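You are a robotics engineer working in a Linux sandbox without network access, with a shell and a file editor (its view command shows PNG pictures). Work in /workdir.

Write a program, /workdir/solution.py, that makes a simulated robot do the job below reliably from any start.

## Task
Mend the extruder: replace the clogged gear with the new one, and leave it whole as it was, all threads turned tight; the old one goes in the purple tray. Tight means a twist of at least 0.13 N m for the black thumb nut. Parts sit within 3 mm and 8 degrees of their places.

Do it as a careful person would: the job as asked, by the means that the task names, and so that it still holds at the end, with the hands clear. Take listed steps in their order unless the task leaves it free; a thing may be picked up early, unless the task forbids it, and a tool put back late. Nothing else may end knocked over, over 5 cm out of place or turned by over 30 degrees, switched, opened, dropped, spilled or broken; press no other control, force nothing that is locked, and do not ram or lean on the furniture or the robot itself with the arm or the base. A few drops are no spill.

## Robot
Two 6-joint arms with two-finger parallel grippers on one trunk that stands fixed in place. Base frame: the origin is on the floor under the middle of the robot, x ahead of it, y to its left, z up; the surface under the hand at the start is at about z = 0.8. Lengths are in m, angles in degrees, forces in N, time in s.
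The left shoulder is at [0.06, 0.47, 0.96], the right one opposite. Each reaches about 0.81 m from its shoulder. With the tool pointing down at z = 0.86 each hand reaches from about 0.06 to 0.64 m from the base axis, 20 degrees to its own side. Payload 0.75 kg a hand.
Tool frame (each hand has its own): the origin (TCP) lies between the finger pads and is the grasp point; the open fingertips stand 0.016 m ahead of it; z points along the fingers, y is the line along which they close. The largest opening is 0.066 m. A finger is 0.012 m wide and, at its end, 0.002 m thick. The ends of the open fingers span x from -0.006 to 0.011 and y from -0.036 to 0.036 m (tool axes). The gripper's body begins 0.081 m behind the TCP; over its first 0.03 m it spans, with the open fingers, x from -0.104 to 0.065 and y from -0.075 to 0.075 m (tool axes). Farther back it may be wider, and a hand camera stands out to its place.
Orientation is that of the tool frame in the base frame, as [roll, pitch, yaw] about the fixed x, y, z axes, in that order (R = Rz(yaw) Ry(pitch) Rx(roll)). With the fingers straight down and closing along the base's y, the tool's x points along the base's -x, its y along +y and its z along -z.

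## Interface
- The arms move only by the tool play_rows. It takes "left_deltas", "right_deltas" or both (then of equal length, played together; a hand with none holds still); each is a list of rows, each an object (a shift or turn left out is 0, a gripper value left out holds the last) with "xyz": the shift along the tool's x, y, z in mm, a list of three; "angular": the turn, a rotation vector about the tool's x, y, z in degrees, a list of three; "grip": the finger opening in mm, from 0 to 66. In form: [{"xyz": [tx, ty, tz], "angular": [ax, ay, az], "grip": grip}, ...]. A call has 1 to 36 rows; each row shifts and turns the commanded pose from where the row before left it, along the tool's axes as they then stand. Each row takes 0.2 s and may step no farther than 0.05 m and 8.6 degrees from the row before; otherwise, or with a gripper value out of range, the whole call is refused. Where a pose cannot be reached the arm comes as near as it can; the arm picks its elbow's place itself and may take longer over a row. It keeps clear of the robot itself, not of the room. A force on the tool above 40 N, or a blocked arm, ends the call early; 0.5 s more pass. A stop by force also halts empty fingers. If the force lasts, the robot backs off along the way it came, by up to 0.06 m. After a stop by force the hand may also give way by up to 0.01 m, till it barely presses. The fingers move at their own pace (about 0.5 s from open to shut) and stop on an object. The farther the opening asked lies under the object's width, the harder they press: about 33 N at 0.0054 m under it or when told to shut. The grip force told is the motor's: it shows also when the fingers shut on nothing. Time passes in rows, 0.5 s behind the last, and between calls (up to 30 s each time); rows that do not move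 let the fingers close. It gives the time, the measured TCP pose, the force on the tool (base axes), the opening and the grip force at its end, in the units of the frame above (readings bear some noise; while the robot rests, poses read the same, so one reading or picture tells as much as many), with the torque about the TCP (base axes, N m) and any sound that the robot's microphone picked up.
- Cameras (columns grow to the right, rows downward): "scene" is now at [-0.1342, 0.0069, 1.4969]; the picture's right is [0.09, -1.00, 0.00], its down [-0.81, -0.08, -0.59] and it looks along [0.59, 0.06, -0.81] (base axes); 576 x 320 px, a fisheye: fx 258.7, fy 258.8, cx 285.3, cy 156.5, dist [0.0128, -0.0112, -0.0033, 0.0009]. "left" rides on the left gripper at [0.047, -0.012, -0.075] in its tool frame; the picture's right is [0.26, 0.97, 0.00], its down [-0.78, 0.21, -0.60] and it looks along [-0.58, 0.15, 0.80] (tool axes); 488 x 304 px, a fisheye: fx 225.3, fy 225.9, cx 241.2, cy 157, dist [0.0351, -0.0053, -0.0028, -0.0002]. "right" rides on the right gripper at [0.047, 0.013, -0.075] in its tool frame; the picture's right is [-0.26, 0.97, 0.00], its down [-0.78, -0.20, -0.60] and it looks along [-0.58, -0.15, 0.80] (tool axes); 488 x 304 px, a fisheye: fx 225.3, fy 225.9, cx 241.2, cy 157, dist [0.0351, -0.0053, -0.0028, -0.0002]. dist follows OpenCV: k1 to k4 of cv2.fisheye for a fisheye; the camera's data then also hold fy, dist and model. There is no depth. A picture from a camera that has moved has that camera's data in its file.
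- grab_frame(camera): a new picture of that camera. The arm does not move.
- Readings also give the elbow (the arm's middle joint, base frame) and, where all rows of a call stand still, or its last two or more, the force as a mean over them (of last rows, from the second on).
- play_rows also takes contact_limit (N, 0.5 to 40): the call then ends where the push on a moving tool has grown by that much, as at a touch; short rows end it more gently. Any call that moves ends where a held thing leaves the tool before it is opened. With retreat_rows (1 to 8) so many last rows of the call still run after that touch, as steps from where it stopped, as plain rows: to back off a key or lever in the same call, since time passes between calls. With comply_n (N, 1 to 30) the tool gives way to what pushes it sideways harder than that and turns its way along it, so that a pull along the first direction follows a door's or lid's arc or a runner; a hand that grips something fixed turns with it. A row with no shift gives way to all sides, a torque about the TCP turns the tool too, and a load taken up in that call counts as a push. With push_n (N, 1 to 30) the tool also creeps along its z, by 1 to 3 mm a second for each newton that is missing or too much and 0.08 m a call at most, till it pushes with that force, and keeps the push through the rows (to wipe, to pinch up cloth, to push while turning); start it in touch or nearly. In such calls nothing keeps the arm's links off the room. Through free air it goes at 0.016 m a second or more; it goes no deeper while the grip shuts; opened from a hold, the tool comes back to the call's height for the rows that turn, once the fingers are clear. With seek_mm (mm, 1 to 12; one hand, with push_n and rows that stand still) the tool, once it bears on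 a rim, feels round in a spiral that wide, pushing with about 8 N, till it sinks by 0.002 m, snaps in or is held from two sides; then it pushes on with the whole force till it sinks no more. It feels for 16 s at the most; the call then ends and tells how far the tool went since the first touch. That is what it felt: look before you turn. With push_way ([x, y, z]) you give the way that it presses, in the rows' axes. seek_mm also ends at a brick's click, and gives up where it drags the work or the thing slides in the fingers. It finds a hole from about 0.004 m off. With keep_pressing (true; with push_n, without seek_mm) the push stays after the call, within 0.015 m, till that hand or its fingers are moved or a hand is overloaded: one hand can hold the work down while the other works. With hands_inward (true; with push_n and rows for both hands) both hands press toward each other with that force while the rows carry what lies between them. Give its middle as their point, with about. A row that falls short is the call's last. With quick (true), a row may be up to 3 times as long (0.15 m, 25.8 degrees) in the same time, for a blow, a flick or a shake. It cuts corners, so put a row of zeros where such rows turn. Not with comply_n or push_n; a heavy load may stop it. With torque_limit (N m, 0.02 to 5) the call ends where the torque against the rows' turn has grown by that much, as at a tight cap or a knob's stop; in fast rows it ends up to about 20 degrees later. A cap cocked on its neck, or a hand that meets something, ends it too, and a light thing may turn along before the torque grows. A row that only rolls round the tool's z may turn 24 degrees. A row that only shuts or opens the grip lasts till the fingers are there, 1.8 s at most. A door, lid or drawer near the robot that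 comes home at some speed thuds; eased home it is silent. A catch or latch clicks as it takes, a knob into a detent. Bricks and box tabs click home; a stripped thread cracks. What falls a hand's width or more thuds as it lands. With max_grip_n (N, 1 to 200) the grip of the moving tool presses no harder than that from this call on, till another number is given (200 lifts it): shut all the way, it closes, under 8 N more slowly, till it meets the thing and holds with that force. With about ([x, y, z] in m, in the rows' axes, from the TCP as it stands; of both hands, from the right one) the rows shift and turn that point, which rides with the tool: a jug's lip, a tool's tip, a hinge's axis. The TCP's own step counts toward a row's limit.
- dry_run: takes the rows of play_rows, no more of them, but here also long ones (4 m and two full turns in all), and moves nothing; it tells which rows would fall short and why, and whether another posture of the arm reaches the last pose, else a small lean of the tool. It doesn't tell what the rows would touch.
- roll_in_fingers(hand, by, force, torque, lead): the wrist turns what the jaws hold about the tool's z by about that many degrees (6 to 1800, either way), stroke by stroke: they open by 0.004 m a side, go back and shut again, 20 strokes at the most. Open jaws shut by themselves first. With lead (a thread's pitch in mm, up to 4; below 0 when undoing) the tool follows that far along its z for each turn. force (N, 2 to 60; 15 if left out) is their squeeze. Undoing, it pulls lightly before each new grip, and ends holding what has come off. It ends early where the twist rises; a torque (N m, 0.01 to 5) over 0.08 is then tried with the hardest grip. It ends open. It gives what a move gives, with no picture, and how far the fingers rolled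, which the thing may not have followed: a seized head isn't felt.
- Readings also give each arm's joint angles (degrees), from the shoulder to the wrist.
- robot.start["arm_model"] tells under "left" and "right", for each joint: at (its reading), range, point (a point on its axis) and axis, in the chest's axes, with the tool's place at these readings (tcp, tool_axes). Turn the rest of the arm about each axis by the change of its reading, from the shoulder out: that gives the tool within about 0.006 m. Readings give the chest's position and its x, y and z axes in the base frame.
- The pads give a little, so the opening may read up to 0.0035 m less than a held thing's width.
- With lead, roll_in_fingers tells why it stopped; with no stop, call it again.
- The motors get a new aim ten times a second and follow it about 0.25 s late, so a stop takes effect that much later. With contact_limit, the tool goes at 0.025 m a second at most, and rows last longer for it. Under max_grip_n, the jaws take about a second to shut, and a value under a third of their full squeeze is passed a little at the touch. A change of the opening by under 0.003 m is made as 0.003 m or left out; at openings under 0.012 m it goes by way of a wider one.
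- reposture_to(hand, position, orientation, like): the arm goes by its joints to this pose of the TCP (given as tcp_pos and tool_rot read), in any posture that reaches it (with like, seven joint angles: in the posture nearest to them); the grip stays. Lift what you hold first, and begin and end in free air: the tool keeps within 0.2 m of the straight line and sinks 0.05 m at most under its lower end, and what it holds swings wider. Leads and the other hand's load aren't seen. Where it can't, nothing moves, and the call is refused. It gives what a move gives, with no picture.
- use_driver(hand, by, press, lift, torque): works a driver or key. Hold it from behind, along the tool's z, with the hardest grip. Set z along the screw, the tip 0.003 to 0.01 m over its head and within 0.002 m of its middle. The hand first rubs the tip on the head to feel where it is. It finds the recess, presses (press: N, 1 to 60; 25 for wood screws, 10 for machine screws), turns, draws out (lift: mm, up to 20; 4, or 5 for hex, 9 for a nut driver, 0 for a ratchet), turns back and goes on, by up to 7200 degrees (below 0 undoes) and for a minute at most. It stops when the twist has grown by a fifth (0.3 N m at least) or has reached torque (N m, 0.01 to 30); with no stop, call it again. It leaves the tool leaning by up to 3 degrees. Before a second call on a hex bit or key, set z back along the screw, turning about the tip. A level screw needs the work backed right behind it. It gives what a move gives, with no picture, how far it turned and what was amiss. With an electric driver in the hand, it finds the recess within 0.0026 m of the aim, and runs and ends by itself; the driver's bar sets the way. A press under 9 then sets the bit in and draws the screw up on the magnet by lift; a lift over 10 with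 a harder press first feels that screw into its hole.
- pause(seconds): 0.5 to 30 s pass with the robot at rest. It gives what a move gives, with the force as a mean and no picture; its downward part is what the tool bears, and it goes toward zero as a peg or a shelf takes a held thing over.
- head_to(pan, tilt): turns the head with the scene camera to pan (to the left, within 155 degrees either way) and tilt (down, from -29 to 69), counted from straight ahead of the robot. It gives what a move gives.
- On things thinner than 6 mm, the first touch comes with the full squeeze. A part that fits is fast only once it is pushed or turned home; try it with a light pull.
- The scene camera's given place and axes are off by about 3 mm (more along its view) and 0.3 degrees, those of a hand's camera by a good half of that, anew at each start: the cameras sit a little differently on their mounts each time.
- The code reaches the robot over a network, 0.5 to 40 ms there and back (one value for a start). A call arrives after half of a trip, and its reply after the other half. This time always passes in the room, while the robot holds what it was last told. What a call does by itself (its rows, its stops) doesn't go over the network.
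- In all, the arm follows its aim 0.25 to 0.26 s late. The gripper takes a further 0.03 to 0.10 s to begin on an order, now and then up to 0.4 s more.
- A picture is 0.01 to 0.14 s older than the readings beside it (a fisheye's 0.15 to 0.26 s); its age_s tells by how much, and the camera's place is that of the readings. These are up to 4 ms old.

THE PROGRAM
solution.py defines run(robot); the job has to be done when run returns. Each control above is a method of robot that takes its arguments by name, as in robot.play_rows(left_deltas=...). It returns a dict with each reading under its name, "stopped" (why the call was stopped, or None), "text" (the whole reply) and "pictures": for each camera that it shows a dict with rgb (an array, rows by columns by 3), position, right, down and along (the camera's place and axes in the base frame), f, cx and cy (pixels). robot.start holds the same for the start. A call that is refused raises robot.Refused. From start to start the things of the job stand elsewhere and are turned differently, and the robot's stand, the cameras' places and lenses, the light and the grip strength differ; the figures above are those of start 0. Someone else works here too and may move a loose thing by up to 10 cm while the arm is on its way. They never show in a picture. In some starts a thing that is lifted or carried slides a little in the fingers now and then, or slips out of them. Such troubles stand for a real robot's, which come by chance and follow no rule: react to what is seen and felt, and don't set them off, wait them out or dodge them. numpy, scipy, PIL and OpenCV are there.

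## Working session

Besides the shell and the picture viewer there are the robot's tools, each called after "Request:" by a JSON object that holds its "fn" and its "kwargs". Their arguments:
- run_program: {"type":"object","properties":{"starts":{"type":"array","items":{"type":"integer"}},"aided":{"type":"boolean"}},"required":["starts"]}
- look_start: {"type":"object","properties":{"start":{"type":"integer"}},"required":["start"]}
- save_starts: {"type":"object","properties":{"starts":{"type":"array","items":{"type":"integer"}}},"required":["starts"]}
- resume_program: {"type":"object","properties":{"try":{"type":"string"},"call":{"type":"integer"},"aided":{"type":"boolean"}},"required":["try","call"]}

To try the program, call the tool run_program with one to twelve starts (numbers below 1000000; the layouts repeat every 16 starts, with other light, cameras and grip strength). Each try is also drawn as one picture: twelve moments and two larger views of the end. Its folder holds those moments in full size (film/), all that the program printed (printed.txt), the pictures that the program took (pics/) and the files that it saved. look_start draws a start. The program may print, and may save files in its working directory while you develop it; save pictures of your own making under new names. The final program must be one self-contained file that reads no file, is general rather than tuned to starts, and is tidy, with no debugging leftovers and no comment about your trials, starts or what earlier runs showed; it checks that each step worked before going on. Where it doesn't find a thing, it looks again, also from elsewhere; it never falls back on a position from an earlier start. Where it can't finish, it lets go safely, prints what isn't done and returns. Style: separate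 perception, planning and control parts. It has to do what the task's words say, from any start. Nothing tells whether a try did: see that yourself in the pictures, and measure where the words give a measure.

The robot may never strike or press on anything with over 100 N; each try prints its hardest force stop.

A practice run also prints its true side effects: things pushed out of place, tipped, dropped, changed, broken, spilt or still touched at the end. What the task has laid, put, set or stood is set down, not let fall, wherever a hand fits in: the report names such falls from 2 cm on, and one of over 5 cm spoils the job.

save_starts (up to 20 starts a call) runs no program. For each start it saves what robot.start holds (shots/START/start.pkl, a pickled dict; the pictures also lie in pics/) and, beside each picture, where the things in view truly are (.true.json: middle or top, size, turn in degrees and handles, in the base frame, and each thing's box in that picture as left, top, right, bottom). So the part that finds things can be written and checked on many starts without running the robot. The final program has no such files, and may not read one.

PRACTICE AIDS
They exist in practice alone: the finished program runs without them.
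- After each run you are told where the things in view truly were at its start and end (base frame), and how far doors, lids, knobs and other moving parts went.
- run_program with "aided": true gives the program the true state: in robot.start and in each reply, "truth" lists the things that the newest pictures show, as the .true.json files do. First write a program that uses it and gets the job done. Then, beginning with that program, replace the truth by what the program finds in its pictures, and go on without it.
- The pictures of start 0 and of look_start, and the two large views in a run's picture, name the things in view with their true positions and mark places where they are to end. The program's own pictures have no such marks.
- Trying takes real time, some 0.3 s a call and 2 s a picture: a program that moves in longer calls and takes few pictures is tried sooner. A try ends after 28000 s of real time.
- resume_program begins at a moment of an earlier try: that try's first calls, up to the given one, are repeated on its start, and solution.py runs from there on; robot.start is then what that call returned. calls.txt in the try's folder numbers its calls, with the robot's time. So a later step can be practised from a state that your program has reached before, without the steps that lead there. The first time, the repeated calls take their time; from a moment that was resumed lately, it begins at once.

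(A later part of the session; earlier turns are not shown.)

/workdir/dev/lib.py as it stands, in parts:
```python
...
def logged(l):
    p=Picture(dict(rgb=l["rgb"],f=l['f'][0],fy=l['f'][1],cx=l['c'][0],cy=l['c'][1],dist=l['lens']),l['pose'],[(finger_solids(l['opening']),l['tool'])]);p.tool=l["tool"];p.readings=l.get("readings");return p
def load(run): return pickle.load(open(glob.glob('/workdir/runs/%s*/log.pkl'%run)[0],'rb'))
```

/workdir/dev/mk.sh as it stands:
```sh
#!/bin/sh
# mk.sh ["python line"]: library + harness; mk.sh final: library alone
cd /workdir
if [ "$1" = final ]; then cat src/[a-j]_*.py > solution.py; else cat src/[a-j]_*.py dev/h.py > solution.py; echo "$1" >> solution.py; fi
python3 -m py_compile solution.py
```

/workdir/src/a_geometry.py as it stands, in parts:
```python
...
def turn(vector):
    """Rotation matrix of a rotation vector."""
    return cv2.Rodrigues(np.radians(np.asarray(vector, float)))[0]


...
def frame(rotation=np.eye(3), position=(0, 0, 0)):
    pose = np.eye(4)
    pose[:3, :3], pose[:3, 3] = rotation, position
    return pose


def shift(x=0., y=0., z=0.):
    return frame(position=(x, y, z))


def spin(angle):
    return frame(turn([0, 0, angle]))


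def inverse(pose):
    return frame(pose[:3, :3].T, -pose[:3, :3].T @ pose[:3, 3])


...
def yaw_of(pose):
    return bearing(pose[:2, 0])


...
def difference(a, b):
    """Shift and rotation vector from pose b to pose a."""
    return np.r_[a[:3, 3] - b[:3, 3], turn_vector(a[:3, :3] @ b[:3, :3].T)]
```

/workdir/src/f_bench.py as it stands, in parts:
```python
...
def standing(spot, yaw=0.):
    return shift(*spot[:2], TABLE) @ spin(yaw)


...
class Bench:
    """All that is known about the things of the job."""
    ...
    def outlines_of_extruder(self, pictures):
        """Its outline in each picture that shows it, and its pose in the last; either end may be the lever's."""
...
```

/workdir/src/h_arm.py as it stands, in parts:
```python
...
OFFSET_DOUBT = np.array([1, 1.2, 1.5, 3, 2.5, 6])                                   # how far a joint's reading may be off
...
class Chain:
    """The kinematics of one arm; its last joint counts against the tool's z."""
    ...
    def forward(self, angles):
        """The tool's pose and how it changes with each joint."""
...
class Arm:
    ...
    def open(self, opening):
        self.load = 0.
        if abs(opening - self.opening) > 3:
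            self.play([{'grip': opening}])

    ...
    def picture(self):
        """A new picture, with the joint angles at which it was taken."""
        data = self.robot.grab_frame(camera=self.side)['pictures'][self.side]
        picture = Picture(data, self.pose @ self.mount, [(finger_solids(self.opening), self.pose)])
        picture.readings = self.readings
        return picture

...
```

```bash
cd /workdir; cat > dev/t32.py <<'E'
from lib import *
st=pickle.load(open('shots/0/start.pkl','rb'));c=Chain(st,'left')
REF={5:(-.8,-1.3,2.2,4,-2.8,-7.6),11:(-1.3,-.8,.9,4.2,-1.2,2.1),9:(-.4,.3,-.3,.4,.9,2.1)}
TOLD={5:(436.4,-25.7),9:(427,89.3),11:(366,279.2)}
for s in REF:
    L=load('028_start%d'%s);pics=[logged(l) for l in L[3:10]]
    b=Bench();t=L[3]['truth']['extruder motor'][0];P=shift(*np.array(t['centre'][:2])*1000,800)@spin(t['yaw'])@shift(0,8.2)
    b.extruder.pose=L[2]['poses'][-1][2]
    outl,seen=b.outlines_of_extruder(pics);mount=L[3]['mount']
    pose=standing(TOLD[s],yaw_of(seen))
    for w,extra in ((8,0),(4,0),(2,0),(8,1),(4,1),(2,1)):
        def placed(v): return shift(*v[6:8])@pose@spin(v[8])
        def misses(v):
            M=mount@frame(turn(v[9:12]),v[12:15]) if extra else mount
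            cams=[c.forward(o.picture.readings+v[:6])[0]@M for o in outl]
            return [o.misses(o.picture.pose@inverse(cam)@placed(v))[o.clear>.5] for o,cam in zip(outl,cams)]
        def terms(v):
            ms=[np.tanh(m/2)*2*w/np.sqrt(len(m)) if 0 else m*w/np.sqrt(len(m)) for m in misses(v)]
            return np.concatenate([*ms,v/np.r_[OFFSET_DOUBT,4,4,20,.2,.2,.2,.7,.7,.7]])
        v=least_squares(terms,np.zeros(15)).x
        r=outl[-1].picture.readings
        d=difference(c.forward(r+v[:6])[0],c.forward(r+REF[s])[0])
        print(s,w,extra,v[:6].round(1),v[9:].round(1),'pos err',(placed(v)-P)[:2,3].round(1),'vs ref',d.round(1),'med',np.round([np.median(abs(m)) for m in misses(v)],2))
E
python3 dev/t32.py
```

```text
5 8 0 [-0.9 -0.5  0.3  4.5 -3.  -8.2] [0. 0. 0. 0. 0. 0.] pos err [  5.9 -10.8] vs ref [ 3.9 -5.3  3.  -1.2 -0.5 -0.4] med [0.96 0.63 0.41 0.55 0.52 0.42 0.49]
5 4 0 [-0.9 -0.5  0.3  4.5 -2.9 -8.2] [0. 0. 0. 0. 0. 0.] pos err [  5.8 -10.6] vs ref [ 3.8 -5.2  2.9 -1.1 -0.5 -0.4] med [0.99 0.64 0.4  0.54 0.55 0.44 0.48]
5 2 0 [-0.9 -0.4  0.1  4.5 -2.6 -8.2] [0. 0. 0. 0. 0. 0.] pos err [  5.3 -10. ] vs ref [ 3.5 -4.8  2.8 -1.  -0.3 -0.4] med [1.11 0.68 0.38 0.49 0.66 0.48 0.48]
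5 8 1 [-0.8  0.1 -0.3  4.3 -2.1 -8.5] [-0.4  0.1  0.   0.3  0.9 -1.6] pos err [ 4.5 -8.6] vs ref [ 3.2 -4.8  0.2 -0.5 -0.3 -0.8] med [0.34 0.25 0.38 0.36 0.41 0.32 0.32]
5 4 1 [-0.8 -0.  -0.2  4.3 -2.3 -8.5] [-0.3  0.   0.   0.4  0.7 -0.9] pos err [ 4.7 -8.9] vs ref [ 3.2 -4.9  0.7 -0.5 -0.4 -0.8] med [0.56 0.24 0.36 0.36 0.42 0.32 0.32]
5 2 1 [-0.8 -0.1 -0.2  4.3 -2.2 -8.4] [-0.2  0.1  0.   0.3  0.6 -0.3] pos err [ 4.6 -8.7] vs ref [ 3.1 -4.7  1.1 -0.5 -0.4 -0.8] med [0.84 0.21 0.41 0.36 0.47 0.34 0.28]
11 8 0 [-1.5  0.1 -0.6  4.2 -0.4  2.2] [0. 0. 0. 0. 0. 0.] pos err [ 5.2 -2.2] vs ref [ 5.4 -1.6  1.9  0.   0.1  0.2] med [0.29 0.38 0.31 0.44 0.44 0.31 0.43]
11 4 0 [-1.5 -0.  -0.5  4.2 -0.5  2.2] [0. 0. 0. 0. 0. 0.] pos err [ 5.  -2.1] vs ref [ 5.1 -1.4  1.9  0.   0.1  0.2] med [0.28 0.4  0.31 0.46 0.45 0.33 0.39]
11 2 0 [-1.5 -0.2 -0.2  4.2 -0.7  2.2] [0. 0. 0. 0. 0. 0.] pos err [ 4.3 -1.6] vs ref [ 4.3 -0.9  2.  -0.  -0.   0.2] med [0.29 0.43 0.32 0.53 0.44 0.36 0.34]
11 8 1 [-1.5  0.3 -0.7  4.2 -0.4  2.2] [-0.  -0.  -0.  -0.1  0.1  0.6] pos err [ 5.3 -2.3] vs ref [ 5.6 -1.7  1.2  0.1  0.2  0.2] med [0.27 0.21 0.32 0.38 0.4  0.26 0.23]
11 4 1 [-1.5  0.2 -0.6  4.2 -0.5  2.2] [-0.1 -0.  -0.  -0.1  0.1  0.4] pos err [ 5.1 -2.1] vs ref [ 5.3 -1.6  1.2  0.1  0.2  0.2] med [0.26 0.2  0.31 0.41 0.41 0.26 0.25]
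11 2 1 [-1.5 -0.1 -0.3  4.2 -0.7  2.2] [-0.1 -0.  -0.  -0.1  0.2  0.3] pos err [ 4.3 -1.6] vs ref [ 4.5 -1.1  1.3  0.   0.1  0.2] med [0.27 0.26 0.31 0.5  0.44 0.29 0.26]
9 8 0 [-0.6 -0.  -0.1  0.8  1.2  2.1] [0. 0. 0. 0. 0. 0.] pos err [-1.1  1.1] vs ref [-1.   1.5  2.  -0.2  0.5  0.2] med [0.29 0.44 0.38 0.29 0.4  0.41 0.41]
9 4 0 [-0.6 -0.  -0.1  0.8  1.2  2.1] [0. 0. 0. 0. 0. 0.] pos err [-1.1  1.1] vs ref [-0.9  1.5  2.  -0.2  0.4  0.2] med [0.29 0.44 0.38 0.29 0.41 0.41 0.41]
9 2 0 [-0.6 -0.  -0.1  0.8  1.2  2.1] [0. 0. 0. 0. 0. 0.] pos err [-1.  1.] vs ref [-0.9  1.4  2.1 -0.2  0.4  0.2] med [0.28 0.44 0.38 0.29 0.36 0.39 0.42]
9 8 1 [-0.6  0.  -0.   0.8  1.1  2.1] [-0.2  0.   0.  -0.2 -0.3  0.6] pos err [-1.  1.] vs ref [-0.8  1.3  1.3 -0.2  0.4  0.2] med [0.26 0.25 0.25 0.23 0.28 0.26 0.23]
9 4 1 [-0.6  0.1 -0.1  0.8  1.1  2.1] [-0.1  0.   0.  -0.1  0.1  0.5] pos err [-1.   1.1] vs ref [-0.8  1.3  1.1 -0.1  0.4  0.2] med [0.27 0.26 0.25 0.23 0.27 0.24 0.27]
9 2 1 [-0.6  0.1 -0.1  0.8  1.1  2.1] [-0.1  0.   0.  -0.1  0.2  0.3] pos err [-1.  1.] vs ref [-0.8  1.3  1.2 -0.2  0.4  0.2] med [0.27 0.28 0.27 0.25 0.28 0.24 0.28]
```

```bash
cd /workdir; sh dev/mk.sh; cat > dev/tr.sh <<'E'
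#!/bin/sh
# tr.sh RUN [from-regex] [lines]: short trace
f=/workdir/runs/$1/trace.txt
awk -v p="${2:-STEP}" '$0~p{on=1} on' $f | grep -v "fit\[" | sed -E 's/ (ext|new|bla|clo)(mot|gea|nut|cov)\(.*//' | cut -c1-${4:-150} | head -${3:-60}
E
chmod +x dev/tr.sh
```

```text
(no output)
```

Request:
{"fn": "run_program", "kwargs": {"starts": [3,7,9,11], "aided": true}}

```text
start 3: the program ran to its end; ended at 932 s after 716 calls; force stops 0; side effects: none; picture: runs/029_start3/film.png
truly, at the start (base frame, m): extruder motor middle [0.296, 0.091, 0.839], turned -114.0 degrees; new gear middle [0.351, -0.025, 0.81], turned 134.0 degrees; extruder cover middle [0.304, 0.087, 0.869], turned -114.0 degrees; black thumb nut middle [0.296, 0.107, 0.88], turned -114.0 degrees; black thumb nut middle [0.312, 0.067, 0.88], turned -114.0 degrees; worn tray top [0.37, -0.15, 0.804], turned -87.0 degrees; purple tray middle [0.37, -0.15, 0.811], turned -87.0 degrees; sanding block middle [0.54, 0.0, 0.815], turned -75.0 degrees; grey printed cover middle [0.525, 0.16, 0.815], turned -90.0 degrees; kitchen scale tare button middle [0.564, -0.235, 0.819], slid to -0.0 (shut 0.0, open 0.002); green misprint middle [0.58, 0.245, 0.817], turned -90.0 degrees; purple misprint middle [0.56, 0.3, 0.818], turned -90.0 degrees; kitchen scale middle [0.65, -0.18, 0.809], turned -90.0 degrees; hex key middle [0.62, 0.14, 0.802], turned -85.0 degrees
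truly, at the end (base frame, m): extruder motor middle [0.295, 0.097, 0.839], turned -114.0 degrees; new gear middle [0.303, 0.094, 0.854], turned 104.0 degrees; extruder cover middle [0.303, 0.093, 0.869], turned -115.0 degrees; black thumb nut middle [0.295, 0.114, 0.88], turned -81.0 degrees; black thumb nut middle [0.31, 0.073, 0.88], turned 64.0 degrees; clogged gear middle [0.371, -0.141, 0.814], turned -106.0 degrees; worn tray top [0.37, -0.15, 0.804], turned -87.0 degrees; purple tray middle [0.37, -0.15, 0.811], turned -87.0 degrees; purple misprint middle [0.56, 0.3, 0.818], turned -90.0 degrees; blue pla filament spool middle [0.605, -0.44, 0.831], turned -70.0 degrees; scrap mill crank middle [0.68, 0.463, 0.935], turned to 0.0 degrees (shut 0.0, open 360.0); green misprint middle [0.58, 0.245, 0.817], turned -90.0 degrees; grey printed cover middle [0.525, 0.16, 0.815], turned -90.0 degrees; scrap mill drawer middle [0.669, 0.49, 0.841], slid to 0.0 (shut 0.0, open 0.085)
truly, parts that move: kitchen scale tare button slides from 0 (shut) to 2 (open) mm: -0 at the start, -0 to -0 on the way, -0 at the end; scrap mill crank turns from 0 (shut) to 360 (open) degrees: 0 at the start, 0 to 0 on the way, 0 at the end; scrap mill drawer slides from 0 (shut) to 85 (open) mm: 0 at the start, 0 to 0 on the way, 0 at the end; brass insert of the orange mount slides from 0 (shut) to 10 (open) mm: 0 at the start, 0 to 0 on the way, 0 at the end; brass insert of the blue mount slides from 0 (shut) to 10 (open) mm: 0 at the start, 0 to 0 on the way, 0 at the end
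t=932 pics 134

start 7: the program ran to its end; ended at 937 s after 722 calls; force stops 0; side effects: none; picture: runs/029_start7/film.png
truly, at the start (base frame, m): extruder motor middle [0.354, 0.109, 0.839], turned -31.0 degrees; new gear middle [0.233, -0.148, 0.81], turned -144.0 degrees; extruder cover middle [0.358, 0.116, 0.869], turned -31.0 degrees; black thumb nut middle [0.337, 0.111, 0.88], turned -31.0 degrees; black thumb nut middle [0.38, 0.122, 0.88], turned -31.0 degrees; worn tray top [0.343, -0.149, 0.804], turned 158.0 degrees; purple tray middle [0.343, -0.149, 0.811], turned 158.0 degrees; sanding block middle [0.54, -0.1, 0.815], turned -75.0 degrees; grey printed cover middle [0.525, 0.06, 0.815], turned -90.0 degrees; hex key middle [0.62, 0.04, 0.802], turned -85.0 degrees; purple misprint middle [0.56, 0.2, 0.818], turned -90.0 degrees; green misprint middle [0.58, 0.145, 0.817], turned -90.0 degrees; scrap mill crank middle [0.68, 0.363, 0.935], turned to 0.0 degrees (shut 0.0, open 360.0); orange printed mount middle [0.69, 0.03, 0.81], turned -90.0 degrees; steel parts dish middle [0.72, -0.08, 0.821], turned -90.0 degrees; kitchen scale middle [0.65, -0.28, 0.809], turned -90.0 degrees
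truly, at the end (base frame, m): extruder motor middle [0.35, 0.116, 0.839], turned -31.0 degrees; new gear middle [0.355, 0.123, 0.854], turned -126.0 degrees; extruder cover middle [0.355, 0.123, 0.869], turned -30.0 degrees; black thumb nut middle [0.334, 0.118, 0.88], turned -114.0 degrees; black thumb nut middle [0.376, 0.129, 0.88], turned -175.0 degrees; clogged gear middle [0.337, -0.143, 0.814], turned -112.0 degrees; worn tray top [0.343, -0.149, 0.804], turned 158.0 degrees; kitchen scale tare button middle [0.564, -0.335, 0.819], slid to -0.0 (shut 0.0, open 0.002); purple tray middle [0.343, -0.149, 0.811], turned 158.0 degrees; scrap mill crank middle [0.68, 0.363, 0.935], turned to 0.0 degrees (shut 0.0, open 360.0); blue pla filament spool middle [0.605, -0.54, 0.831], turned -70.0 degrees; purple misprint middle [0.56, 0.2, 0.818], turned -90.0 degrees; scrap mill drawer middle [0.669, 0.39, 0.841], slid to 0.0 (shut 0.0, open 0.085)
truly, parts that move: scrap mill crank turns from 0 (shut) to 360 (open) degrees: 0 at the start, 0 to 0 on the way, 0 at the end; scrap mill drawer slides from 0 (shut) to 85 (open) mm: 0 at the start, 0 to 0 on the way, 0 at the end; kitchen scale tare button slides from 0 (shut) to 2 (open) mm: -0 at the start, -0 to -0 on the way, -0 at the end; brass insert of the orange mount slides from 0 (shut) to 10 (open) mm: 0 at the start, 0 to 0 on the way, 0 at the end; brass insert of the blue mount slides from 0 (shut) to 10 (open) mm: 0 at the start, 0 to 0 on the way, 0 at the end
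t=937 pics 131

start 9: the program ran to its end; ended at 931 s after 733 calls; force stops 0; side effects: none; picture: runs/029_start9/film.png
truly, at the start (base frame, m): extruder motor middle [0.417, 0.089, 0.839], turned -85.0 degrees; new gear middle [0.355, 0.153, 0.81], turned 153.0 degrees; extruder cover middle [0.426, 0.09, 0.869], turned -85.0 degrees; black thumb nut middle [0.409, 0.104, 0.88], turned -85.0 degrees; black thumb nut middle [0.443, 0.076, 0.88], turned -85.0 degrees; worn tray top [0.47, -0.05, 0.804], turned -87.0 degrees; grey printed cover middle [0.625, 0.26, 0.815], turned -90.0 degrees; purple tray middle [0.47, -0.05, 0.811], turned -87.0 degrees; sanding block middle [0.64, 0.1, 0.815], turned -75.0 degrees; green misprint middle [0.68, 0.345, 0.817], turned -90.0 degrees; purple misprint middle [0.66, 0.4, 0.818], turned -90.0 degrees; hex key middle [0.72, 0.24, 0.802], turned -85.0 degrees
truly, at the end (base frame, m): extruder motor middle [0.412, 0.089, 0.839], turned -77.0 degrees; extruder cover middle [0.421, 0.091, 0.869], turned -78.0 degrees; black thumb nut middle [0.402, 0.103, 0.88], turned 139.0 degrees; black thumb nut middle [0.439, 0.08, 0.88], turned 110.0 degrees; worn tray top [0.47, -0.05, 0.804], turned -87.0 degrees; grey printed cover middle [0.625, 0.26, 0.815], turned -90.0 degrees; purple misprint middle [0.66, 0.4, 0.818], turned -90.0 degrees
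truly, parts that move: kitchen scale tare button slides from 0 (shut) to 2 (open) mm: -0 at the start, -0 to -0 on the way, -0 at the end; brass insert of the orange mount slides from 0 (shut) to 10 (open) mm: 0 at the start, 0 to 0 on the way, 0 at the end; brass insert of the blue mount slides from 0 (shut) to 10 (open) mm: 0 at the start, 0 to 0 on the way, 0 at the end; scrap mill crank turns from 0 (shut) to 360 (open) degrees: 0 at the start, 0 to 0 on the way, 0 at the end; scrap mill drawer slides from 0 (shut) to 85 (open) mm: 0 at the start, 0 to 0 on the way, 0 at the end
Trouble: the new gear is not where it was
[286] step 6
t=931 pics 141

start 11: the program ran to its end; ended at 894 s after 694 calls; force stops 0; side effects: none; picture: runs/029_start11/film.png
truly, at the start (base frame, m): extruder motor middle [0.363, 0.266, 0.839], turned -19.0 degrees; new gear middle [0.24, 0.204, 0.81], turned -13.0 degrees; extruder cover middle [0.366, 0.274, 0.869], turned -19.0 degrees; black thumb nut middle [0.346, 0.264, 0.88], turned -19.0 degrees; black thumb nut middle [0.385, 0.284, 0.88], turned -19.0 degrees; clogged gear middle [0.366, 0.274, 0.854], turned -19.0 degrees; worn tray top [0.37, -0.1, 0.804], turned -87.0 degrees; purple tray middle [0.37, -0.1, 0.811], turned -87.0 degrees; sanding block middle [0.54, 0.05, 0.815], turned -75.0 degrees; grey printed cover middle [0.525, 0.21, 0.815], turned -90.0 degrees; hex key middle [0.62, 0.19, 0.802], turned -85.0 degrees; kitchen scale middle [0.65, -0.13, 0.809], turned -90.0 degrees; purple misprint middle [0.56, 0.35, 0.818], turned -90.0 degrees
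truly, at the end (base frame, m): extruder motor middle [0.364, 0.267, 0.839], turned -19.0 degrees; new gear middle [0.367, 0.275, 0.854], turned 16.0 degrees; extruder cover middle [0.367, 0.275, 0.869], turned -19.0 degrees; black thumb nut middle [0.347, 0.265, 0.88], turned 77.0 degrees; black thumb nut middle [0.386, 0.285, 0.88], turned -132.0 degrees; clogged gear middle [0.37, -0.084, 0.814], turned -106.0 degrees; worn tray top [0.37, -0.1, 0.804], turned -87.0 degrees; purple misprint middle [0.56, 0.35, 0.818], turned -90.0 degrees; blue pla filament spool middle [0.605, -0.39, 0.831], turned -70.0 degrees; grey printed cover middle [0.525, 0.21, 0.815], turned -90.0 degrees; green misprint middle [0.58, 0.295, 0.817], turned -90.0 degrees; purple tray middle [0.37, -0.1, 0.811], turned -87.0 degrees; scrap mill crank middle [0.68, 0.513, 0.935], turned to 0.0 degrees (shut 0.0, open 360.0); orange petg filament spool middle [0.605, -0.615, 0.831], turned -120.0 degrees
truly, parts that move: scrap mill crank turns from 0 (shut) to 360 (open) degrees: 0 at the start, 0 to 0 on the way, 0 at the end; kitchen scale tare button slides from 0 (shut) to 2 (open) mm: -0 at the start, -0 to -0 on the way, -0 at the end; brass insert of the orange mount slides from 0 (shut) to 10 (open) mm: 0 at the start, 0 to 0 on the way, 0 at the end; scrap mill drawer slides from 0 (shut) to 85 (open) mm: 0 at the start, 0 to 0 on the way, 0 at the end; brass insert of the blue mount slides from 0 (shut) to 10 (open) mm: 0 at the start, 0 to 0 on the way, 0 at the end; press heater switch turns from 0 (shut) to 50 (open) degrees: -0 at the start, -0 to -0 on the way, -0 at the end
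Trouble: the left arm was stopped: stopped in row 2 (left hand): the held thing left the tool; the commanded pose is now the measured one
[448] step 9
t=894 pics 127
```

```bash
cd /workdir; dev/tr.sh 029_start3 "STEP 10" 120 130 | grep -v "land\|close_in"
```

```text
[580 732]  === STEP 10 tighten
[580 732]  > drag first nut [0. 0.]
[580 732]  > drag first nut
[588 742]    shut_on 18.50  18.6
[591 748]   #106 follow_extruder <313.0 153.0 892.3 y-96.7 t0.6,0.1> j6 -46 op 18.6 F [-1.8  0.8 -3.1]
[593 750]   #107 follow_extruder <313.0 153.4 893.4 y-108.0 t0.8,-0.2> j6 -57 op 18.6 F [-1.6  3.3 -4.1]
[595 752]   > drag first nut
[598 758]  > calibrate <292.8 144.9 801.4 y-21.4 t0.0,-0.1> 2
[600 763]   #108 g <258.7 53.7 942.1 y69.2 t-2.0,-3.6> j6 -0 op 65.9 F [-2.7 -6.7 -1.7]
[603 767]   #109 g <284.8 116.4 934.8 y-152.3 t-7.1,-18.2> j6 140 op 65.9 F [-3.3 -6.  -0.4]
[605 770]   #110 g <316.2 102.0 926.3 y162.3 t14.4,-28.5> j6 107 op 65.9 F [-0.7 -3.3 -1.4]
[608 774]   #111 g <277.0 102.4 925.9 y69.7 t-11.2,-28.4> j6 -0 op 65.9 F [-0.8 -2.2  0.5]
[612 780]   #112 g <250.1 127.2 924.2 y-24.0 t-30.3,-12.0> j6 -107 op 65.9 F [-1.8 -7.  -0.6]
[614 783]   #113 g <284.4 116.8 934.0 y-69.0 t-7.3,-17.9> j6 -140 op 65.9 F [-3.6 -6.4  0. ]
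[617 787]   #114 g <281.7 116.7 931.0 y69.5 t-6.8,-17.8> j6 0 op 65.9 F [ 0.9  0.1 -2.7]
[617 787]    calibrate_joints (  ) <292.8 144.9 800.0 y-18.9 t0.0,0.0> (2 2 20) = <293.2 148.6 800.0 y-21.6 t0.0,0.0> [-1.  -0.2 -
[617 787]  > hold_lever
[622 804]   #115 g <274.0 48.8 879.3 y69.1 t-20.1,-50.8> j6 -1 op 34.0 F [-1.4 -2.8  1.9]
[624 807]   #116 g <281.2 77.0 864.0 y68.9 t-20.6,-51.0> j6 0 op 34.0 F [-0.6 -3.8  2.2]
[626 809]   #117 g <288.2 87.8 857.6 y69.1 t-20.4,-51.2> j6 -1 op 34.0 F [-1.7 -2.6  0.8]
[628 811]   #118 g <294.6 104.3 855.2 y69.9 t-19.8,-51.4> j6 -1 op 34.0 F [-1.4 -2.2  1.8]
[630 813]   #119 g <296.9 105.4 852.8 y67.4 t-20.3,-51.2> j6 -1 op 34.0 F [-0.7 -2.4  2.2]
[631 814]    shut_on 6  6.5
[632 815]  > tighten first nut
[642 830]      roll -6 j6 146.8 Tz 0.000 op 34.8 [0.7 0.4 1. ]
[643 831]    shut_on 18.50  18.6
[645 834]      roll -7 j6 139.7 Tz 0.050 op 18.6 [ 3.2 -5.   0.1]
[646 836]      roll -7 j6 132.7 Tz 0.090 op 18.6 [ 1.2 -4.7 -1.5]
[647 837]      roll -7 j6 125.7 Tz 0.110 op 18.6 [ 0.9 -3.9 -2.8]
[648 839]      roll -7 j6 118.6 Tz 0.170 op 18.6 [ 1.8 -4.1 -1.5]
[649 841]      roll -7 j6 111.5 Tz 0.150 op 18.6 [ 2.1 -4.3  0.3]
[650 842]      roll -7 j6 105.0 Tz 0.200 op 18.6 [ 1.2 -3.7 -2.5]
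[651 844]      roll -7 j6 97.5 Tz 0.240 op 18.6 [ 2.2 -2.3 -0.3]
[653 846]  > tighten second nut
[664 858]      roll -6 j6 151.9 Tz 0.040 op 34.6 [ 0.9 -0.7  0.8]
[665 859]    shut_on 18.50  18.9
[667 862]      roll -7 j6 144.7 Tz 0.020 op 18.9 [ 1.9 -4.8 -0.7]
[668 864]      roll -7 j6 137.5 Tz 0.060 op 18.9 [ 2.1 -4.9 -1.9]
[669 865]      roll -7 j6 130.8 Tz 0.070 op 18.9 [ 2.1 -5.3  1.2]
[670 867]      roll -7 j6 124.0 Tz 0.120 op 18.9 [ 1.9 -4.4  2. ]
[671 869]      roll -7 j6 116.8 Tz 0.160 op 18.9 [ 2.5 -4.2 -0.4]
[672 870]      roll -7 j6 109.8 Tz 0.180 op 18.9 [ 2.7 -4.6 -0.3]
[673 872]      roll -7 j6 102.7 Tz 0.160 op 18.9 [ 2.2 -4.5 -0.7]
[674 874]      roll -7 j6 95.5 Tz 0.090 op 18.6 [ 2.3 -4.5 -0.6]
[675 876]      roll -7 j6 88.9 Tz 0.160 op 18.6 [ 3.3 -4.4  1.7]
[676 877]      roll -7 j6 81.6 Tz 0.200 op 18.6 [ 2.2 -3.4 -0.9]
[677 879]      roll -7 j6 74.8 Tz 0.220 op 18.6 [ 1.8 -3.2 -2.6]
[680 882]  > leave_lever
[684 896]  === done; next ck11 at call 684
[684 896]  === STEP 11 put_back
[684 896]  > drag second nut
[693 905]    shut_on 18.50  18.4
[696 910]   #129 follow_extruder <269.8 142.8 895.5 y-90.2 t1.4,-0.0> j6 -34 op 18.4 F [-3.1  2.8 -4. ]
[698 912]   #130 follow_extruder <272.8 139.2 896.7 y-98.3 t1.6,-0.7> j6 -42 op 18.6 F [-3.8  3.2 -4.2]
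[700 914]   > drag second nut
[700 914]  > drag second nut [ 25.7 -27.3]
[708 922]    shut_on 18.50  18.6
[711 925]   #133 follow_extruder <297.6 118.6 895.1 y-58.4 t0.6,0.6> j6 -3 op 18.6 F [-2.9  3.6 -4. ]
[713 927]   > drag second nut
[713 927]  === done; next ck12 at call 713
```

View /workdir/runs/029_start3/film.png

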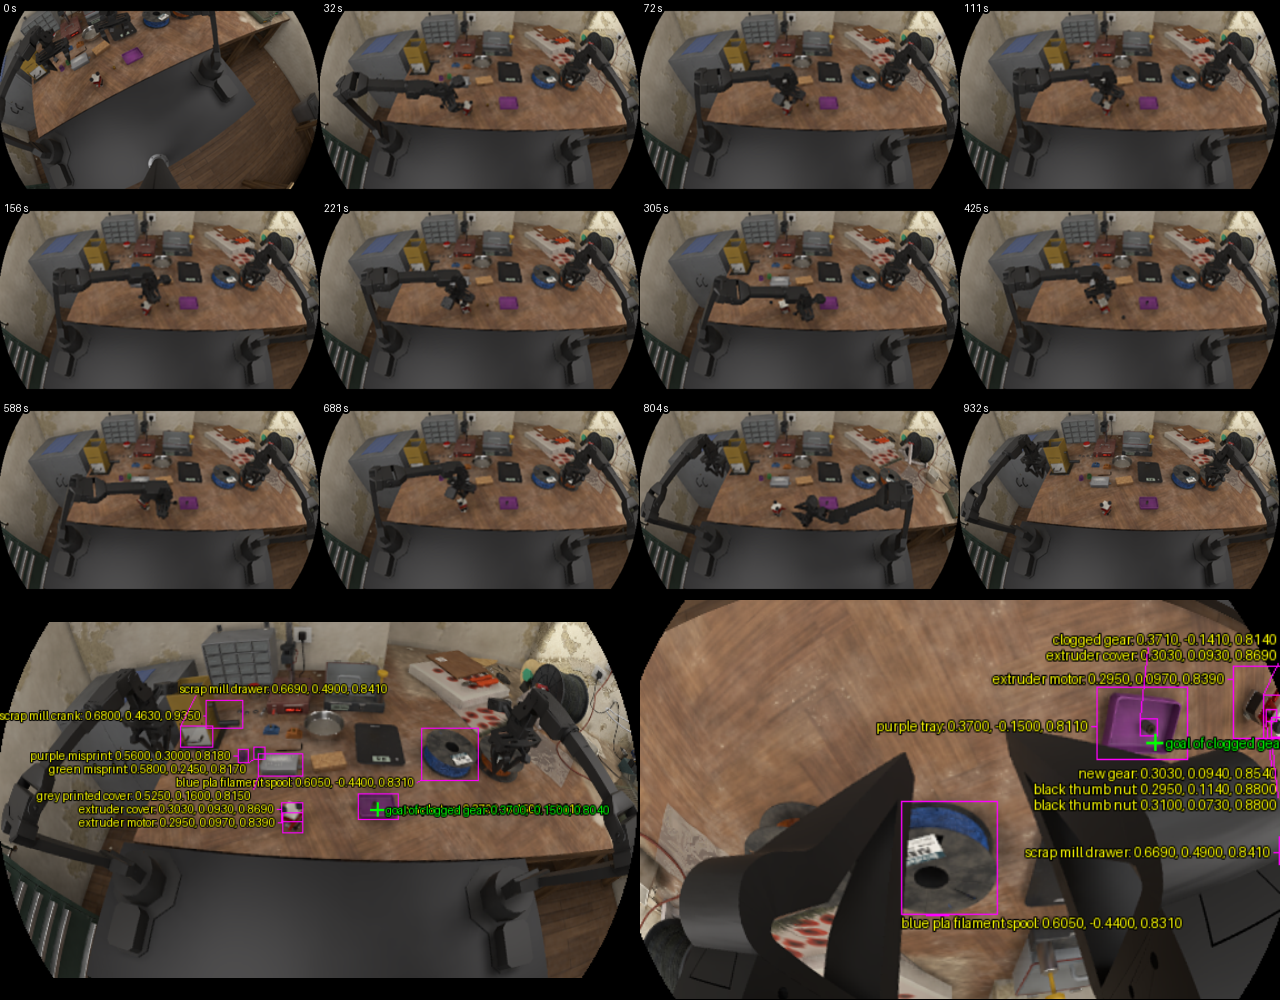

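```bash
cd /workdir; for s in 7 9 11; do echo == $s; dev/tr.sh 029_start$s "STEP 10" 200 130 | grep "roll\|tighten\|shut_on 6" | awk '/roll/{printf "%s/%s ",$8,$10;next}{printf "\n%s ",$0}'; echo; done; dev/tr.sh 029_start11 "STEP 9" 50 170; grep -h level_on_pin runs/029*/trace.txt
```

```text
== 7

[573 719]  === STEP 10 tighten 
[626 799]    shut_on 6  6.7 
[627 800]  > tighten first nut 0.060/34.5 0.100/18.6 0.090/18.6 0.100/18.6 0.170/18.6 0.190/18.6 0.200/18.6 0.190/18.8 0.210/18.8 0.170/18.6 0.200/18.6 0.220/18.6 0.050/34.5 0.100/18.6 0.190/18.6 0.220/18.6 0.150/18.8 0.180/18.6 0.130/18.6 0.230/18.6 0.240/18.8 0.180/18.8 0.170/18.6 0.240/18.6 
[672 866]  > tighten second nut 0.040/35.4 0.100/18.6 0.100/18.6 0.140/18.6 0.150/18.6 0.240/18.6 0.190/18.6 0.250/18.6 
== 9

[600 730]  === STEP 10 tighten 
[653 820]    shut_on 6  6.6 
[654 821]  > tighten first nut 0.050/34.6 0.110/18.5 0.130/18.5 0.140/18.5 0.140/18.5 0.170/18.5 0.150/18.5 0.210/18.6 0.180/18.8 0.190/18.7 0.150/18.5 0.220/18.4 
[679 857]  > tighten second nut 0.050/35.4 0.080/18.5 0.110/18.5 0.090/18.5 0.130/18.5 0.170/18.5 0.230/18.5 0.270/18.5 
== 11

[564 700]  === STEP 10 tighten 
[633 807]    shut_on 6  6.6 
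[634 808]  > tighten first nut 0.070/34.6 0.130/18.5 0.100/18.5 0.180/18.5 0.150/18.5 0.180/18.5 0.270/18.5 0.220/18.6 0.240/18.9 
[653 835]  > tighten second nut 0.040/34.8 0.130/18.5 0.130/18.5 0.150/18.5 0.140/18.5 0.160/18.5 0.240/18.5 0.240/18.6 0.240/18.9 
[435 549]  === STEP 9 screw_on second nut
[435 549]  > pick_up second nut 150.00
[435 549]   > close_in second nut <0.7 0.0 20.3 y-89.4 t0.0,0.0> (100 35) 43
[440 555]    #80 close_in <439.9 358.7 921.0 y88.6 t0.0,0.4> j6 105 op 43.4 F [-0.6 -0.3  1.7]
[442 557]    #81 close_in <440.3 359.0 856.7 y89.0 t-0.2,0.4> j6 105 op 43.4 F [0.4 0.  1.1]
[444 560]     land <440.2 358.9 820.6 y-91.4 t0.0,0.0>  miss [-0.3 -0.3 -0.7] trim [-0.5 -0.  -1.3]
[445 560]    #82 close_in <439.9 358.6 819.9 y88.9 t-0.4,0.4> j6 105 op 43.4 F [0.4 0.3 1. ]
[446 560]    shut_on 18.50  18.9
[447 562]  > start_nut second nut
[447 562]   > offer second nut 243.06
[448 563]    !! stopped in row 2 (left hand): the held thing left the tool; the commanded pose is now the measured one [] clock: 562.7|left_tcp_pos: [0.437, 0.3635, 0.857
[448 563]  !!! RECOVER the left arm was stopped: stopped in row 2 (left hand): the held thing left the tool; the commanded pose is now the measured one
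[451 566]  > find second nut
[454 570]   #83 find <396.9 369.5 990.4 y-16.5 t-0.4,-0.1> j6 0 op 35.0 F [ 2.6 -1.6 -0.2]
[454 570]  > pick_up second nut 150.00
[454 570]   > close_in second nut <0.7 -0.0 20.3 y-147.2 t0.0,0.0> (100 35) 43
[458 574]    #84 close_in <439.6 356.9 920.0 y73.3 t-0.4,0.1> j6 90 op 43.0 F [-0.2  0.   1.7]
[460 576]    #85 close_in <441.6 356.4 855.7 y73.3 t-0.3,0.2> j6 90 op 43.0 F [ 0.1 -1.   0.5]
[462 579]     land <440.4 356.8 820.8 y-106.7 t0.0,0.0>  miss [-0.6  0.2 -1. ] trim [-0.  -0.2 -0.6]
[463 579]    #86 close_in <439.8 357.1 819.8 y73.6 t-0.3,0.1> j6 90 op 43.0 F [-0.8  0.6  1.1]
[464 580]    shut_on 18.50  18.9
[465 581]  > start_nut second nut
[465 581]   > offer second nut 243.06
[468 586]    #87 place <367.3 315.9 918.5 y120.5 t-0.8,-0.4> j6 148 op 18.9 F [ 0.8  0.  -0.9]
[470 588]     land <366.5 315.0 900.9 y-59.8 t0.1,0.0>  miss [-0.9  0.2 -0.8] trim [ 0.7 -0.4  0. ]
[471 588]    #88 place <365.5 315.2 900.1 y120.3 t-0.5,0.1> j6 147 op 18.9 F [0.  0.2 1.9]
[473 591]     land <367.0 314.9 900.6 y-59.9 t-0.0,0.1>  miss [ 0.5 -0.4  0. ] trim [ 0.3 -0.1  0. ]
[474 591]    #89 place <367.5 314.6 900.6 y120.2 t-0.4,-0.2> j6 147 op 18.9 F [1.3 1.  1.1]
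[474 591]   < offer = ( ) 
[476 594]    land <367.0 314.9 895.0 y-59.9 t0.1,-0.2>  miss [0.1 0.2 1.4] trim [ 0.2 -0.3  0. ]
[479 597]   #90 place <366.8 315.3 896.5 y75.5 t-0.8,0.1> j6 103 op 18.9 F [ 2.5 -1.7  3.8]
[481 598]  > screw_down second nut
[483 600]   #91 come_to_nut <367.3 315.0 896.4 y118.8 t-1.2,0.2> j6 146 op 34.8 F [ 0.4 -0.5 -0.6]
[485 602]    land <367.0 314.6 898.3 y-59.7 t0.1,-0.0>  miss [-0.2  0.5  1. ] trim [ 0.3 -0.7 -0.8]
[486 603]    shut_on 18.50  18.5
[492 612]   #92 follow_extruder <366.6 313.4 898.3 y121.6 t-1.2,-0.1> j6 149 op 35.5 F [ 1.  -0.9 -1.7]
[492 612]    stroke second nut -300.00 9 = -4.27 level 76.74
[494 614]    land <368.3 312.5 897.7 y-60.1 t-0.3,-0.1>  miss [ 0.   0.5 -0. ] trim [ 0.3 -1.  -0.8]
[495 616]    shut_on 18.50  18.5
[501 625]   #93 follow_extruder <369.4 313.1 897.0 y120.4 t-1.1,-0.2> j6 148 op 35.4 F [ 2.4 -1.6 -1.8]
[501 625]    stroke second nut -300.00 9 = -0.74 level 76.08
[503 627]    land <368.9 312.9 897.4 y-60.0 t0.1,-0.2>  miss [ 0.8 -0.5  0.2] trim [-0.3 -0.7 -0.9]
[504 628]    shut_on 18.50  18.5
[510 637]   #94 follow_extruder <370.1 312.2 896.4 y120.6 t-1.2,-0.1> j6 148 op 35.4 F [ 2.2 -0.9 -0.6]
[510 637]    stroke second nut -300.00 9 = -1.78 level 75.42
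[512 639]    land <369.6 312.4 896.5 y-60.1 t0.1,-0.3>  miss [ 0.  -0.5 -0.2] trim [-0.3 -0.3 -0.7]
[513 640]    shut_on 18.50  18.5
[519 650]   #95 follow_extruder <370.2 312.0 895.6 y120.8 t-1.1,0.1> j6 148 op 35.4 F [ 1.5 -1.9 -0.2]
[519 650]    stroke second nut -300.00 9 = -0.55 level 74.75
[521 652]    land <369.8 311.9 895.7 y-60.1 t0.1,-0.3>  miss [-1.  -0.4 -0.2] trim [ 0.5  0.  -0.6]
[293 380]    level_on_pin  new gear 44.00 = 43.27 
[325 414]    level_on_pin  cover 65.00 = 65.13 
[311 401]    level_on_pin  new gear 44.00  
[340 434]    level_on_pin  cover 65.00 = 65.19 
[332 421]    level_on_pin  new gear 44.00 = 43.65 
[358 449]    level_on_pin  cover 65.00 = 64.77 
[330 408]    level_on_pin  new gear 44.00 = 43.38 
[369 449]    level_on_pin  cover 65.00 = 65.13 
```

```bash
cd /workdir; dev/tr.sh 029_start9 "STEP 6" 45 170
```

```text
[280 356]  === STEP 6 refit new gear
[280 356]  > pick_up new gear 52.25
[280 356]   > close_in new gear <2.0 -0.0 28.0 y163.4 t0.0,0.0> (100 35) 34
[284 361]    #47 close_in <361.9 150.6 926.5 y-16.4 t-0.1,-0.2> j6 30 op 34.6 F [ 1.  -0.8  0.6]
[286 363]    #48 close_in <352.4 150.9 865.2 y-16.2 t-0.4,-0.0> j6 32 op 34.6 F [0.6 1.3 1.8]
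[286 363]  !!! RECOVER the new gear is not where it was
[288 365]  > find new gear
[290 368]   #49 find <319.3 186.0 991.3 y-47.2 t-0.4,0.0> j6 1 op 34.6 F [ 2.  -2.2  0.3]
[290 368]    search  new gear [352.5 153.5] 135 = False 
[293 372]   #50 find <325.7 113.2 988.4 y62.8 t-0.4,-0.2> j6 116 op 34.6 F [-2.3  2.8 -1.1]
[293 372]    search  new gear [352.5 153.5] 135 = True 
[293 372]  > pick_up new gear 52.49
[293 372]   > close_in new gear <2.0 -0.0 28.0 y170.7 t0.0,0.0> (100 35) 34
[296 375]    #51 close_in <348.2 70.0 925.2 y-9.6 t-0.1,-0.5> j6 45 op 34.6 F [-1.7 -0.1  0.5]
[298 377]    #52 close_in <349.2 70.2 862.6 y-9.5 t-0.3,-0.1> j6 45 op 34.6 F [ 0.  -0.5  1.4]
[300 380]     land <349.2 70.4 828.1 y170.7 t0.0,0.0>  miss [ 1.1  1.2 -0.2] trim [-0.1  0.5 -0.5]
[301 380]    #53 close_in <350.3 71.6 827.9 y-9.4 t-0.3,-0.1> j6 45 op 34.6 F [0.  0.  1.1]
[302 381]    shut_on 13.30  13.4
[303 382]  > put_on new gear
[303 382]   > offer new gear 45
[305 385]    #54 place <426.3 140.2 923.1 y10.7 t-0.2,-0.5> j6 53 op 13.4 F [ 1.2 -0.3 -3. ]
[307 388]     land <427.6 140.1 895.2 y-169.9 t0.2,0.0>  miss [-1.3 -1.1  0.1] trim [ 0.9  1.3 -0.6]
[308 388]    #55 place <426.2 139.0 895.3 y10.1 t-0.3,0.0> j6 52 op 13.4 F [0.3 0.4 0.1]
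[310 390]     land <427.3 140.4 894.8 y-169.9 t0.4,-0.2>  miss [1.1 0.5 1. ] trim [ 0.   0.9 -1.3]
[311 390]    #56 place <428.4 140.9 895.8 y10.1 t-0.6,0.3> j6 52 op 13.4 F [0.6 0.1 0.4]
[313 393]     land <427.4 140.5 895.1 y-169.8 t0.3,0.0>  miss [-1.7 -1.7 -3. ] trim [1.3 2.2 0.9]
[314 393]    #57 place <425.7 138.8 892.0 y10.4 t-0.5,-0.3> j6 53 op 13.4 F [ 1.9 -0.1  0.9]
[316 396]     land <427.4 140.3 894.5 y-169.7 t0.4,0.0>  miss [2.4 2.2 1.4] trim [-0.5  0.6 -0.2]
[317 396]    #58 place <429.8 142.5 896.0 y10.3 t-0.8,-0.0> j6 52 op 13.4 F [-0.7  0.6  1.6]
[317 396]   < offer = ( ) 
[319 399]    land <427.4 140.4 885.6 y-169.9 t0.3,0.1>  miss [-1.7 -1.6  4.7] trim [ 0.8  1.7 -0.2]
[320 399]   #59 place <425.7 138.8 890.3 y10.3 t-0.6,-0.2> j6 53 op 13.4 F [0.1 0.5 9.4]
[323 402]    land <427.6 140.0 884.9 y-169.7 t0.2,0.1>  miss [0.7 0.6 1.6] trim [ 0.3  1.3 -0.2]
[324 402]   #60 place <428.3 140.7 886.5 y10.2 t-0.3,-0.3> j6 52 op 13.4 F [ 0.6 -0.7  0.8]
[326 405]   #61 place <427.8 140.1 871.3 y10.6 t-0.6,-0.3> j6 53 op 13.4 F [1.8 0.6 6.5]
[330 408]   #62 put_on <425.9 138.2 901.5 y10.7 t-1.0,-0.9> j6 54 op 26.4 F [ 1.4 -0.5 -1.4]
[330 408]    level_on_pin  new gear 44.00 = 43.38 
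[330 408]  === done; next ck7 at call 330
[330 408]  === STEP 7 refit cover
[330 408]  > pick_up cover 97.44
[330 408]   > close_in cover <2.5 0.0 18.5 y-90.0 t0.0,0.0> (100 35) 64
[335 415]    #63 close_in <423.3 338.4 922.0 y77.1 t-0.5,0.6> j6 97 op 64.4 F [0.6 0.  0.9]
[337 416]    #64 close_in <422.2 338.5 856.2 y76.9 t-0.5,0.2> j6 97 op 64.4 F [ 0.9 -0.3  1.7]
[339 419]     land <423.5 339.6 819.5 y-103.0 t-0.1,-0.0>  miss [-1.5 -0.6  1.2] trim [ 1.4  1.7 -1.1]
[340 419]    #65 close_in <421.9 339.1 820.7 y77.1 t-0.3,0.2> j6 97 op 64.4 F [ 0.  -0.4  0.6]
```

```bash
cd /workdir; for s in 3 7 9 11; do echo == $s; awk '/STEP 10/{on=1} /STEP 11/{n=1} on{print} n&&/#[0-9]/{exit}' runs/029_start$s/trace.txt | awk '/shut_on 6/{on=1} on' | grep "#[0-9]\|tighten\|shut_on 18" | sed -E 's/ (new|clo)gea\([^)]*\) y-?[0-9]+ t[0-9]+//g; s/ extcov\([^)]*\) y-?[0-9]+ t[0-9]+//; s/<[^>]*>//; s/F \[[^]]*\]//' | awk '/#/{l=$0; if(f){print l; f=0}; next} {if(l)print l; l=""; if($0~/shut/)f=1; else print}' | cut -c1-170; done; python3 - <<'E'
import pickle
d=pickle.load(open('/workdir/shots/0/start.pkl','rb'));print([k for k in d]);print(d['text'][:1500])
E
```

```text
== 3
[632 815]  > tighten first nut
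[641 828]    #122 close_in  j6 153 op 34.8  extmot(288,134,39) y-21 t0 blanut(271,133,80) y60 t0 blanut(312,151,80) y-161 t0
[653 846]  > tighten second nut
[657 850]    #123 close_in  j6 158 op 34.6  extmot(286,134,39) y-22 t0 blanut(270,134,80) y59 t0 blanut(310,151,80) y157 t0
[663 856]    #125 close_in  j6 157 op 34.6  extmot(287,134,39) y-22 t0 blanut(270,134,80) y60 t0 blanut(310,151,80) y157 t0
[686 898]    #126 close_in  j6 48 op 34.8  extmot(286,134,39) y-22 t0 blanut(269,134,80) y12 t0 blanut(309,151,80) y157 t0
== 7
[627 800]  > tighten first nut
[633 809]    #120 close_in  j6 153 op 34.5  extmot(336,187,39) y-19 t0 blanut(320,186,80) y-59 t0 blanut(359,205,80) y-113 t0
[653 838]    #121 close_in  j6 153 op 34.5  extmot(333,189,39) y-20 t0 blanut(316,188,80) y-60 t0 blanut(356,207,80) y-159 t0
[656 842]    #122 close_in  j6 153 op 34.5  extmot(333,189,39) y-20 t0 blanut(316,188,80) y-60 t0 blanut(356,207,80) y-159 t0
[672 866]  > tighten second nut
[676 871]    #123 close_in  j6 159 op 35.4  extmot(331,190,39) y-20 t0 blanut(314,189,80) y-59 t0 blanut(354,208,80) y-165 t0
[679 874]    #124 close_in  j6 160 op 35.4  extmot(331,190,39) y-19 t0 blanut(314,189,80) y-59 t0 blanut(354,207,80) y-164 t0
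[699 910]    #125 close_in  j6 9 op 34.5  extmot(330,190,39) y-19 t0 blanut(313,189,80) y-103 t0 blanut(353,208,80) y-164 t0
== 9
[654 821]  > tighten first nut
[663 833]    #131 close_in  j6 145 op 34.6  extmot(423,154,39) y-23 t0 blanut(406,153,80) y-124 t0 blanut(446,170,80) y-156 t0
[679 857]  > tighten second nut
[683 862]    #132 close_in  j6 151 op 35.4  extmot(420,156,39) y-23 t0 blanut(403,156,80) y-124 t0 blanut(444,172,80) y164 t0
[686 865]    #133 close_in  j6 150 op 35.4  extmot(420,156,39) y-23 t0 blanut(403,156,80) y-124 t0 blanut(444,172,80) y164 t0
[707 900]    #134 close_in  j6 34 op 34.6  extmot(418,157,39) y-23 t0 blanut(401,157,80) y-167 t0 blanut(442,173,80) y164 t0
== 11
[634 808]  > tighten first nut
[640 816]    #121 close_in  j6 149 op 34.6  extmot(339,228,39) y-18 t0 blanut(322,226,80) y119 t0 blanut(361,246,80) y-85 t0
[653 835]  > tighten second nut
[657 839]    #122 close_in  j6 156 op 34.8  extmot(339,228,39) y-18 t0 blanut(322,226,80) y118 t0 blanut(361,246,80) y-131 t0
[660 842]    #123 close_in  j6 155 op 34.8  extmot(339,228,39) y-18 t0 blanut(322,226,80) y118 t0 blanut(361,246,80) y-131 t0
[682 880]    #124 close_in  j6 3 op 34.8  extmot(339,227,39) y-18 t0 blanut(322,226,80) y78 t0
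['stopped', 'text', 'clock', 'left_tcp_pos', 'left_tool_rot', 'left_contact_force', 'left_ft_torque', 'left_width', 'left_finger_force', 'left_joint angles', 'left_elbow', 'right_tcp_pos', 'right_tool_rot', 'right_contact_force', 'right_ft_torque', 'right_width', 'right_finger_force', 'right_joint angles', 'right_elbow', 'chest position', 'chest axes', 'head pan, tilt', 'pictures', 'arm_model']
clock: 0.0
left_tcp_pos: [0.2949, 0.1961, 1.1082]
left_tool_rot: [179.1, -0.9, 179.8]
left_contact_force: [-0.3, 0.5, -0.3]
left_ft_torque: [0.03, 0.0, -0.02]
left_width: 0.066
left_finger_force: 0.1
left_joint angles: [49.4, 1.9, 0.0, 78.5, 0.1, 100.9, 49.1]
left_elbow: [0.1048, 0.4169, 1.2579]
right_tcp_pos: [0.3483, -0.0511, 1.0255]
right_tool_rot: [-178.9, -0.8, -179.5]
right_contact_force: [-0.4, -0.5, 0.1]
right_ft_torque: [0.01, 0.0, 0.02]
right_width: 0.066
right_finger_force: 0.1
right_joint angles: [55.4, 34.2, 0.0, 46.1, 0.0, 101.1, 54.9]
right_elbow: [0.184, -0.291, 1.1749]
chest position: [0.0, -0.0001, 0.96]
chest axes: [[1.0, -0.0002, 0.0], [0.0002, 1.0, 0.0], [0.0, 0.0, 1.0]]
head pan, tilt: [5.4, 54.0]
```

```bash
cd /workdir; cat > dev/t33.py <<'E'
import re,sys,glob,numpy as np
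np.set_printoptions(suppress=True,precision=2,linewidth=200)
for run in sorted(glob.glob('runs/%s*'%sys.argv[1])):
    R=[]
    for l in open(run+'/trace.txt'):
        m=re.match(r'\[(\d+) .*land <(\S+) (\S+) (\S+) .*miss \[(.*?)\] trim \[(.*?)\]',l)
        if m:
            p=np.array([float(m[i]) for i in(2,3,4)]);b=np.arctan2(p[1]-470,p[0]-60);A=np.array([[np.cos(b),np.sin(b),0],[-np.sin(b),np.cos(b),0],[0,0,1]])
            R.append(np.r_[int(m[1]),p,A@np.array(m[5].split(),float),A@np.array(m[6].split(),float)])
    R=np.array(R);used=np.vstack([np.zeros(3),R[:-1,7:]]);raw=R[:,4:7]-used
    rep=np.where(np.diff(R[:,0])<=3)[0]+1
    print(run,len(R),'miss rms',np.sqrt((R[:,4:7]**2).mean(0)),'raw mean',raw.mean(0),'raw sd',raw.std(0),'repeat n',len(rep),'miss rms',np.sqrt((R[rep,4:7]**2).mean(0)),'raw diff sd/1.4',(raw[rep]-raw[rep-1]).std(0)/1.41)
E
python3 dev/t33.py 029
```

```text
runs/029_start11 63 miss rms [0.64 0.79 0.64] raw mean [-0.01  0.44  0.79] raw sd [0.58 0.84 0.96] repeat n 11 miss rms [0.43 0.7  0.69] raw diff sd/1.4 [0.61 0.43 0.52]
runs/029_start3 72 miss rms [0.96 1.03 1.37] raw mean [-0.3   0.37  2.55] raw sd [0.94 1.05 1.59] repeat n 18 miss rms [0.97 1.37 1.57] raw diff sd/1.4 [0.8  1.   1.11]
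runs/029_start7 66 miss rms [0.62 0.9  1.36] raw mean [0.07 0.23 1.87] raw sd [0.66 0.92 2.3 ] repeat n 13 miss rms [0.58 0.71 1.24] raw diff sd/1.4 [0.53 0.45 0.77]
runs/029_start9 74 miss rms [0.95 1.31 1.75] raw mean [ 0.13 -0.82  1.54] raw sd [0.85 1.06 2.03] repeat n 20 miss rms [1.   1.72 2.52] raw diff sd/1.4 [0.78 1.47 1.78]
```

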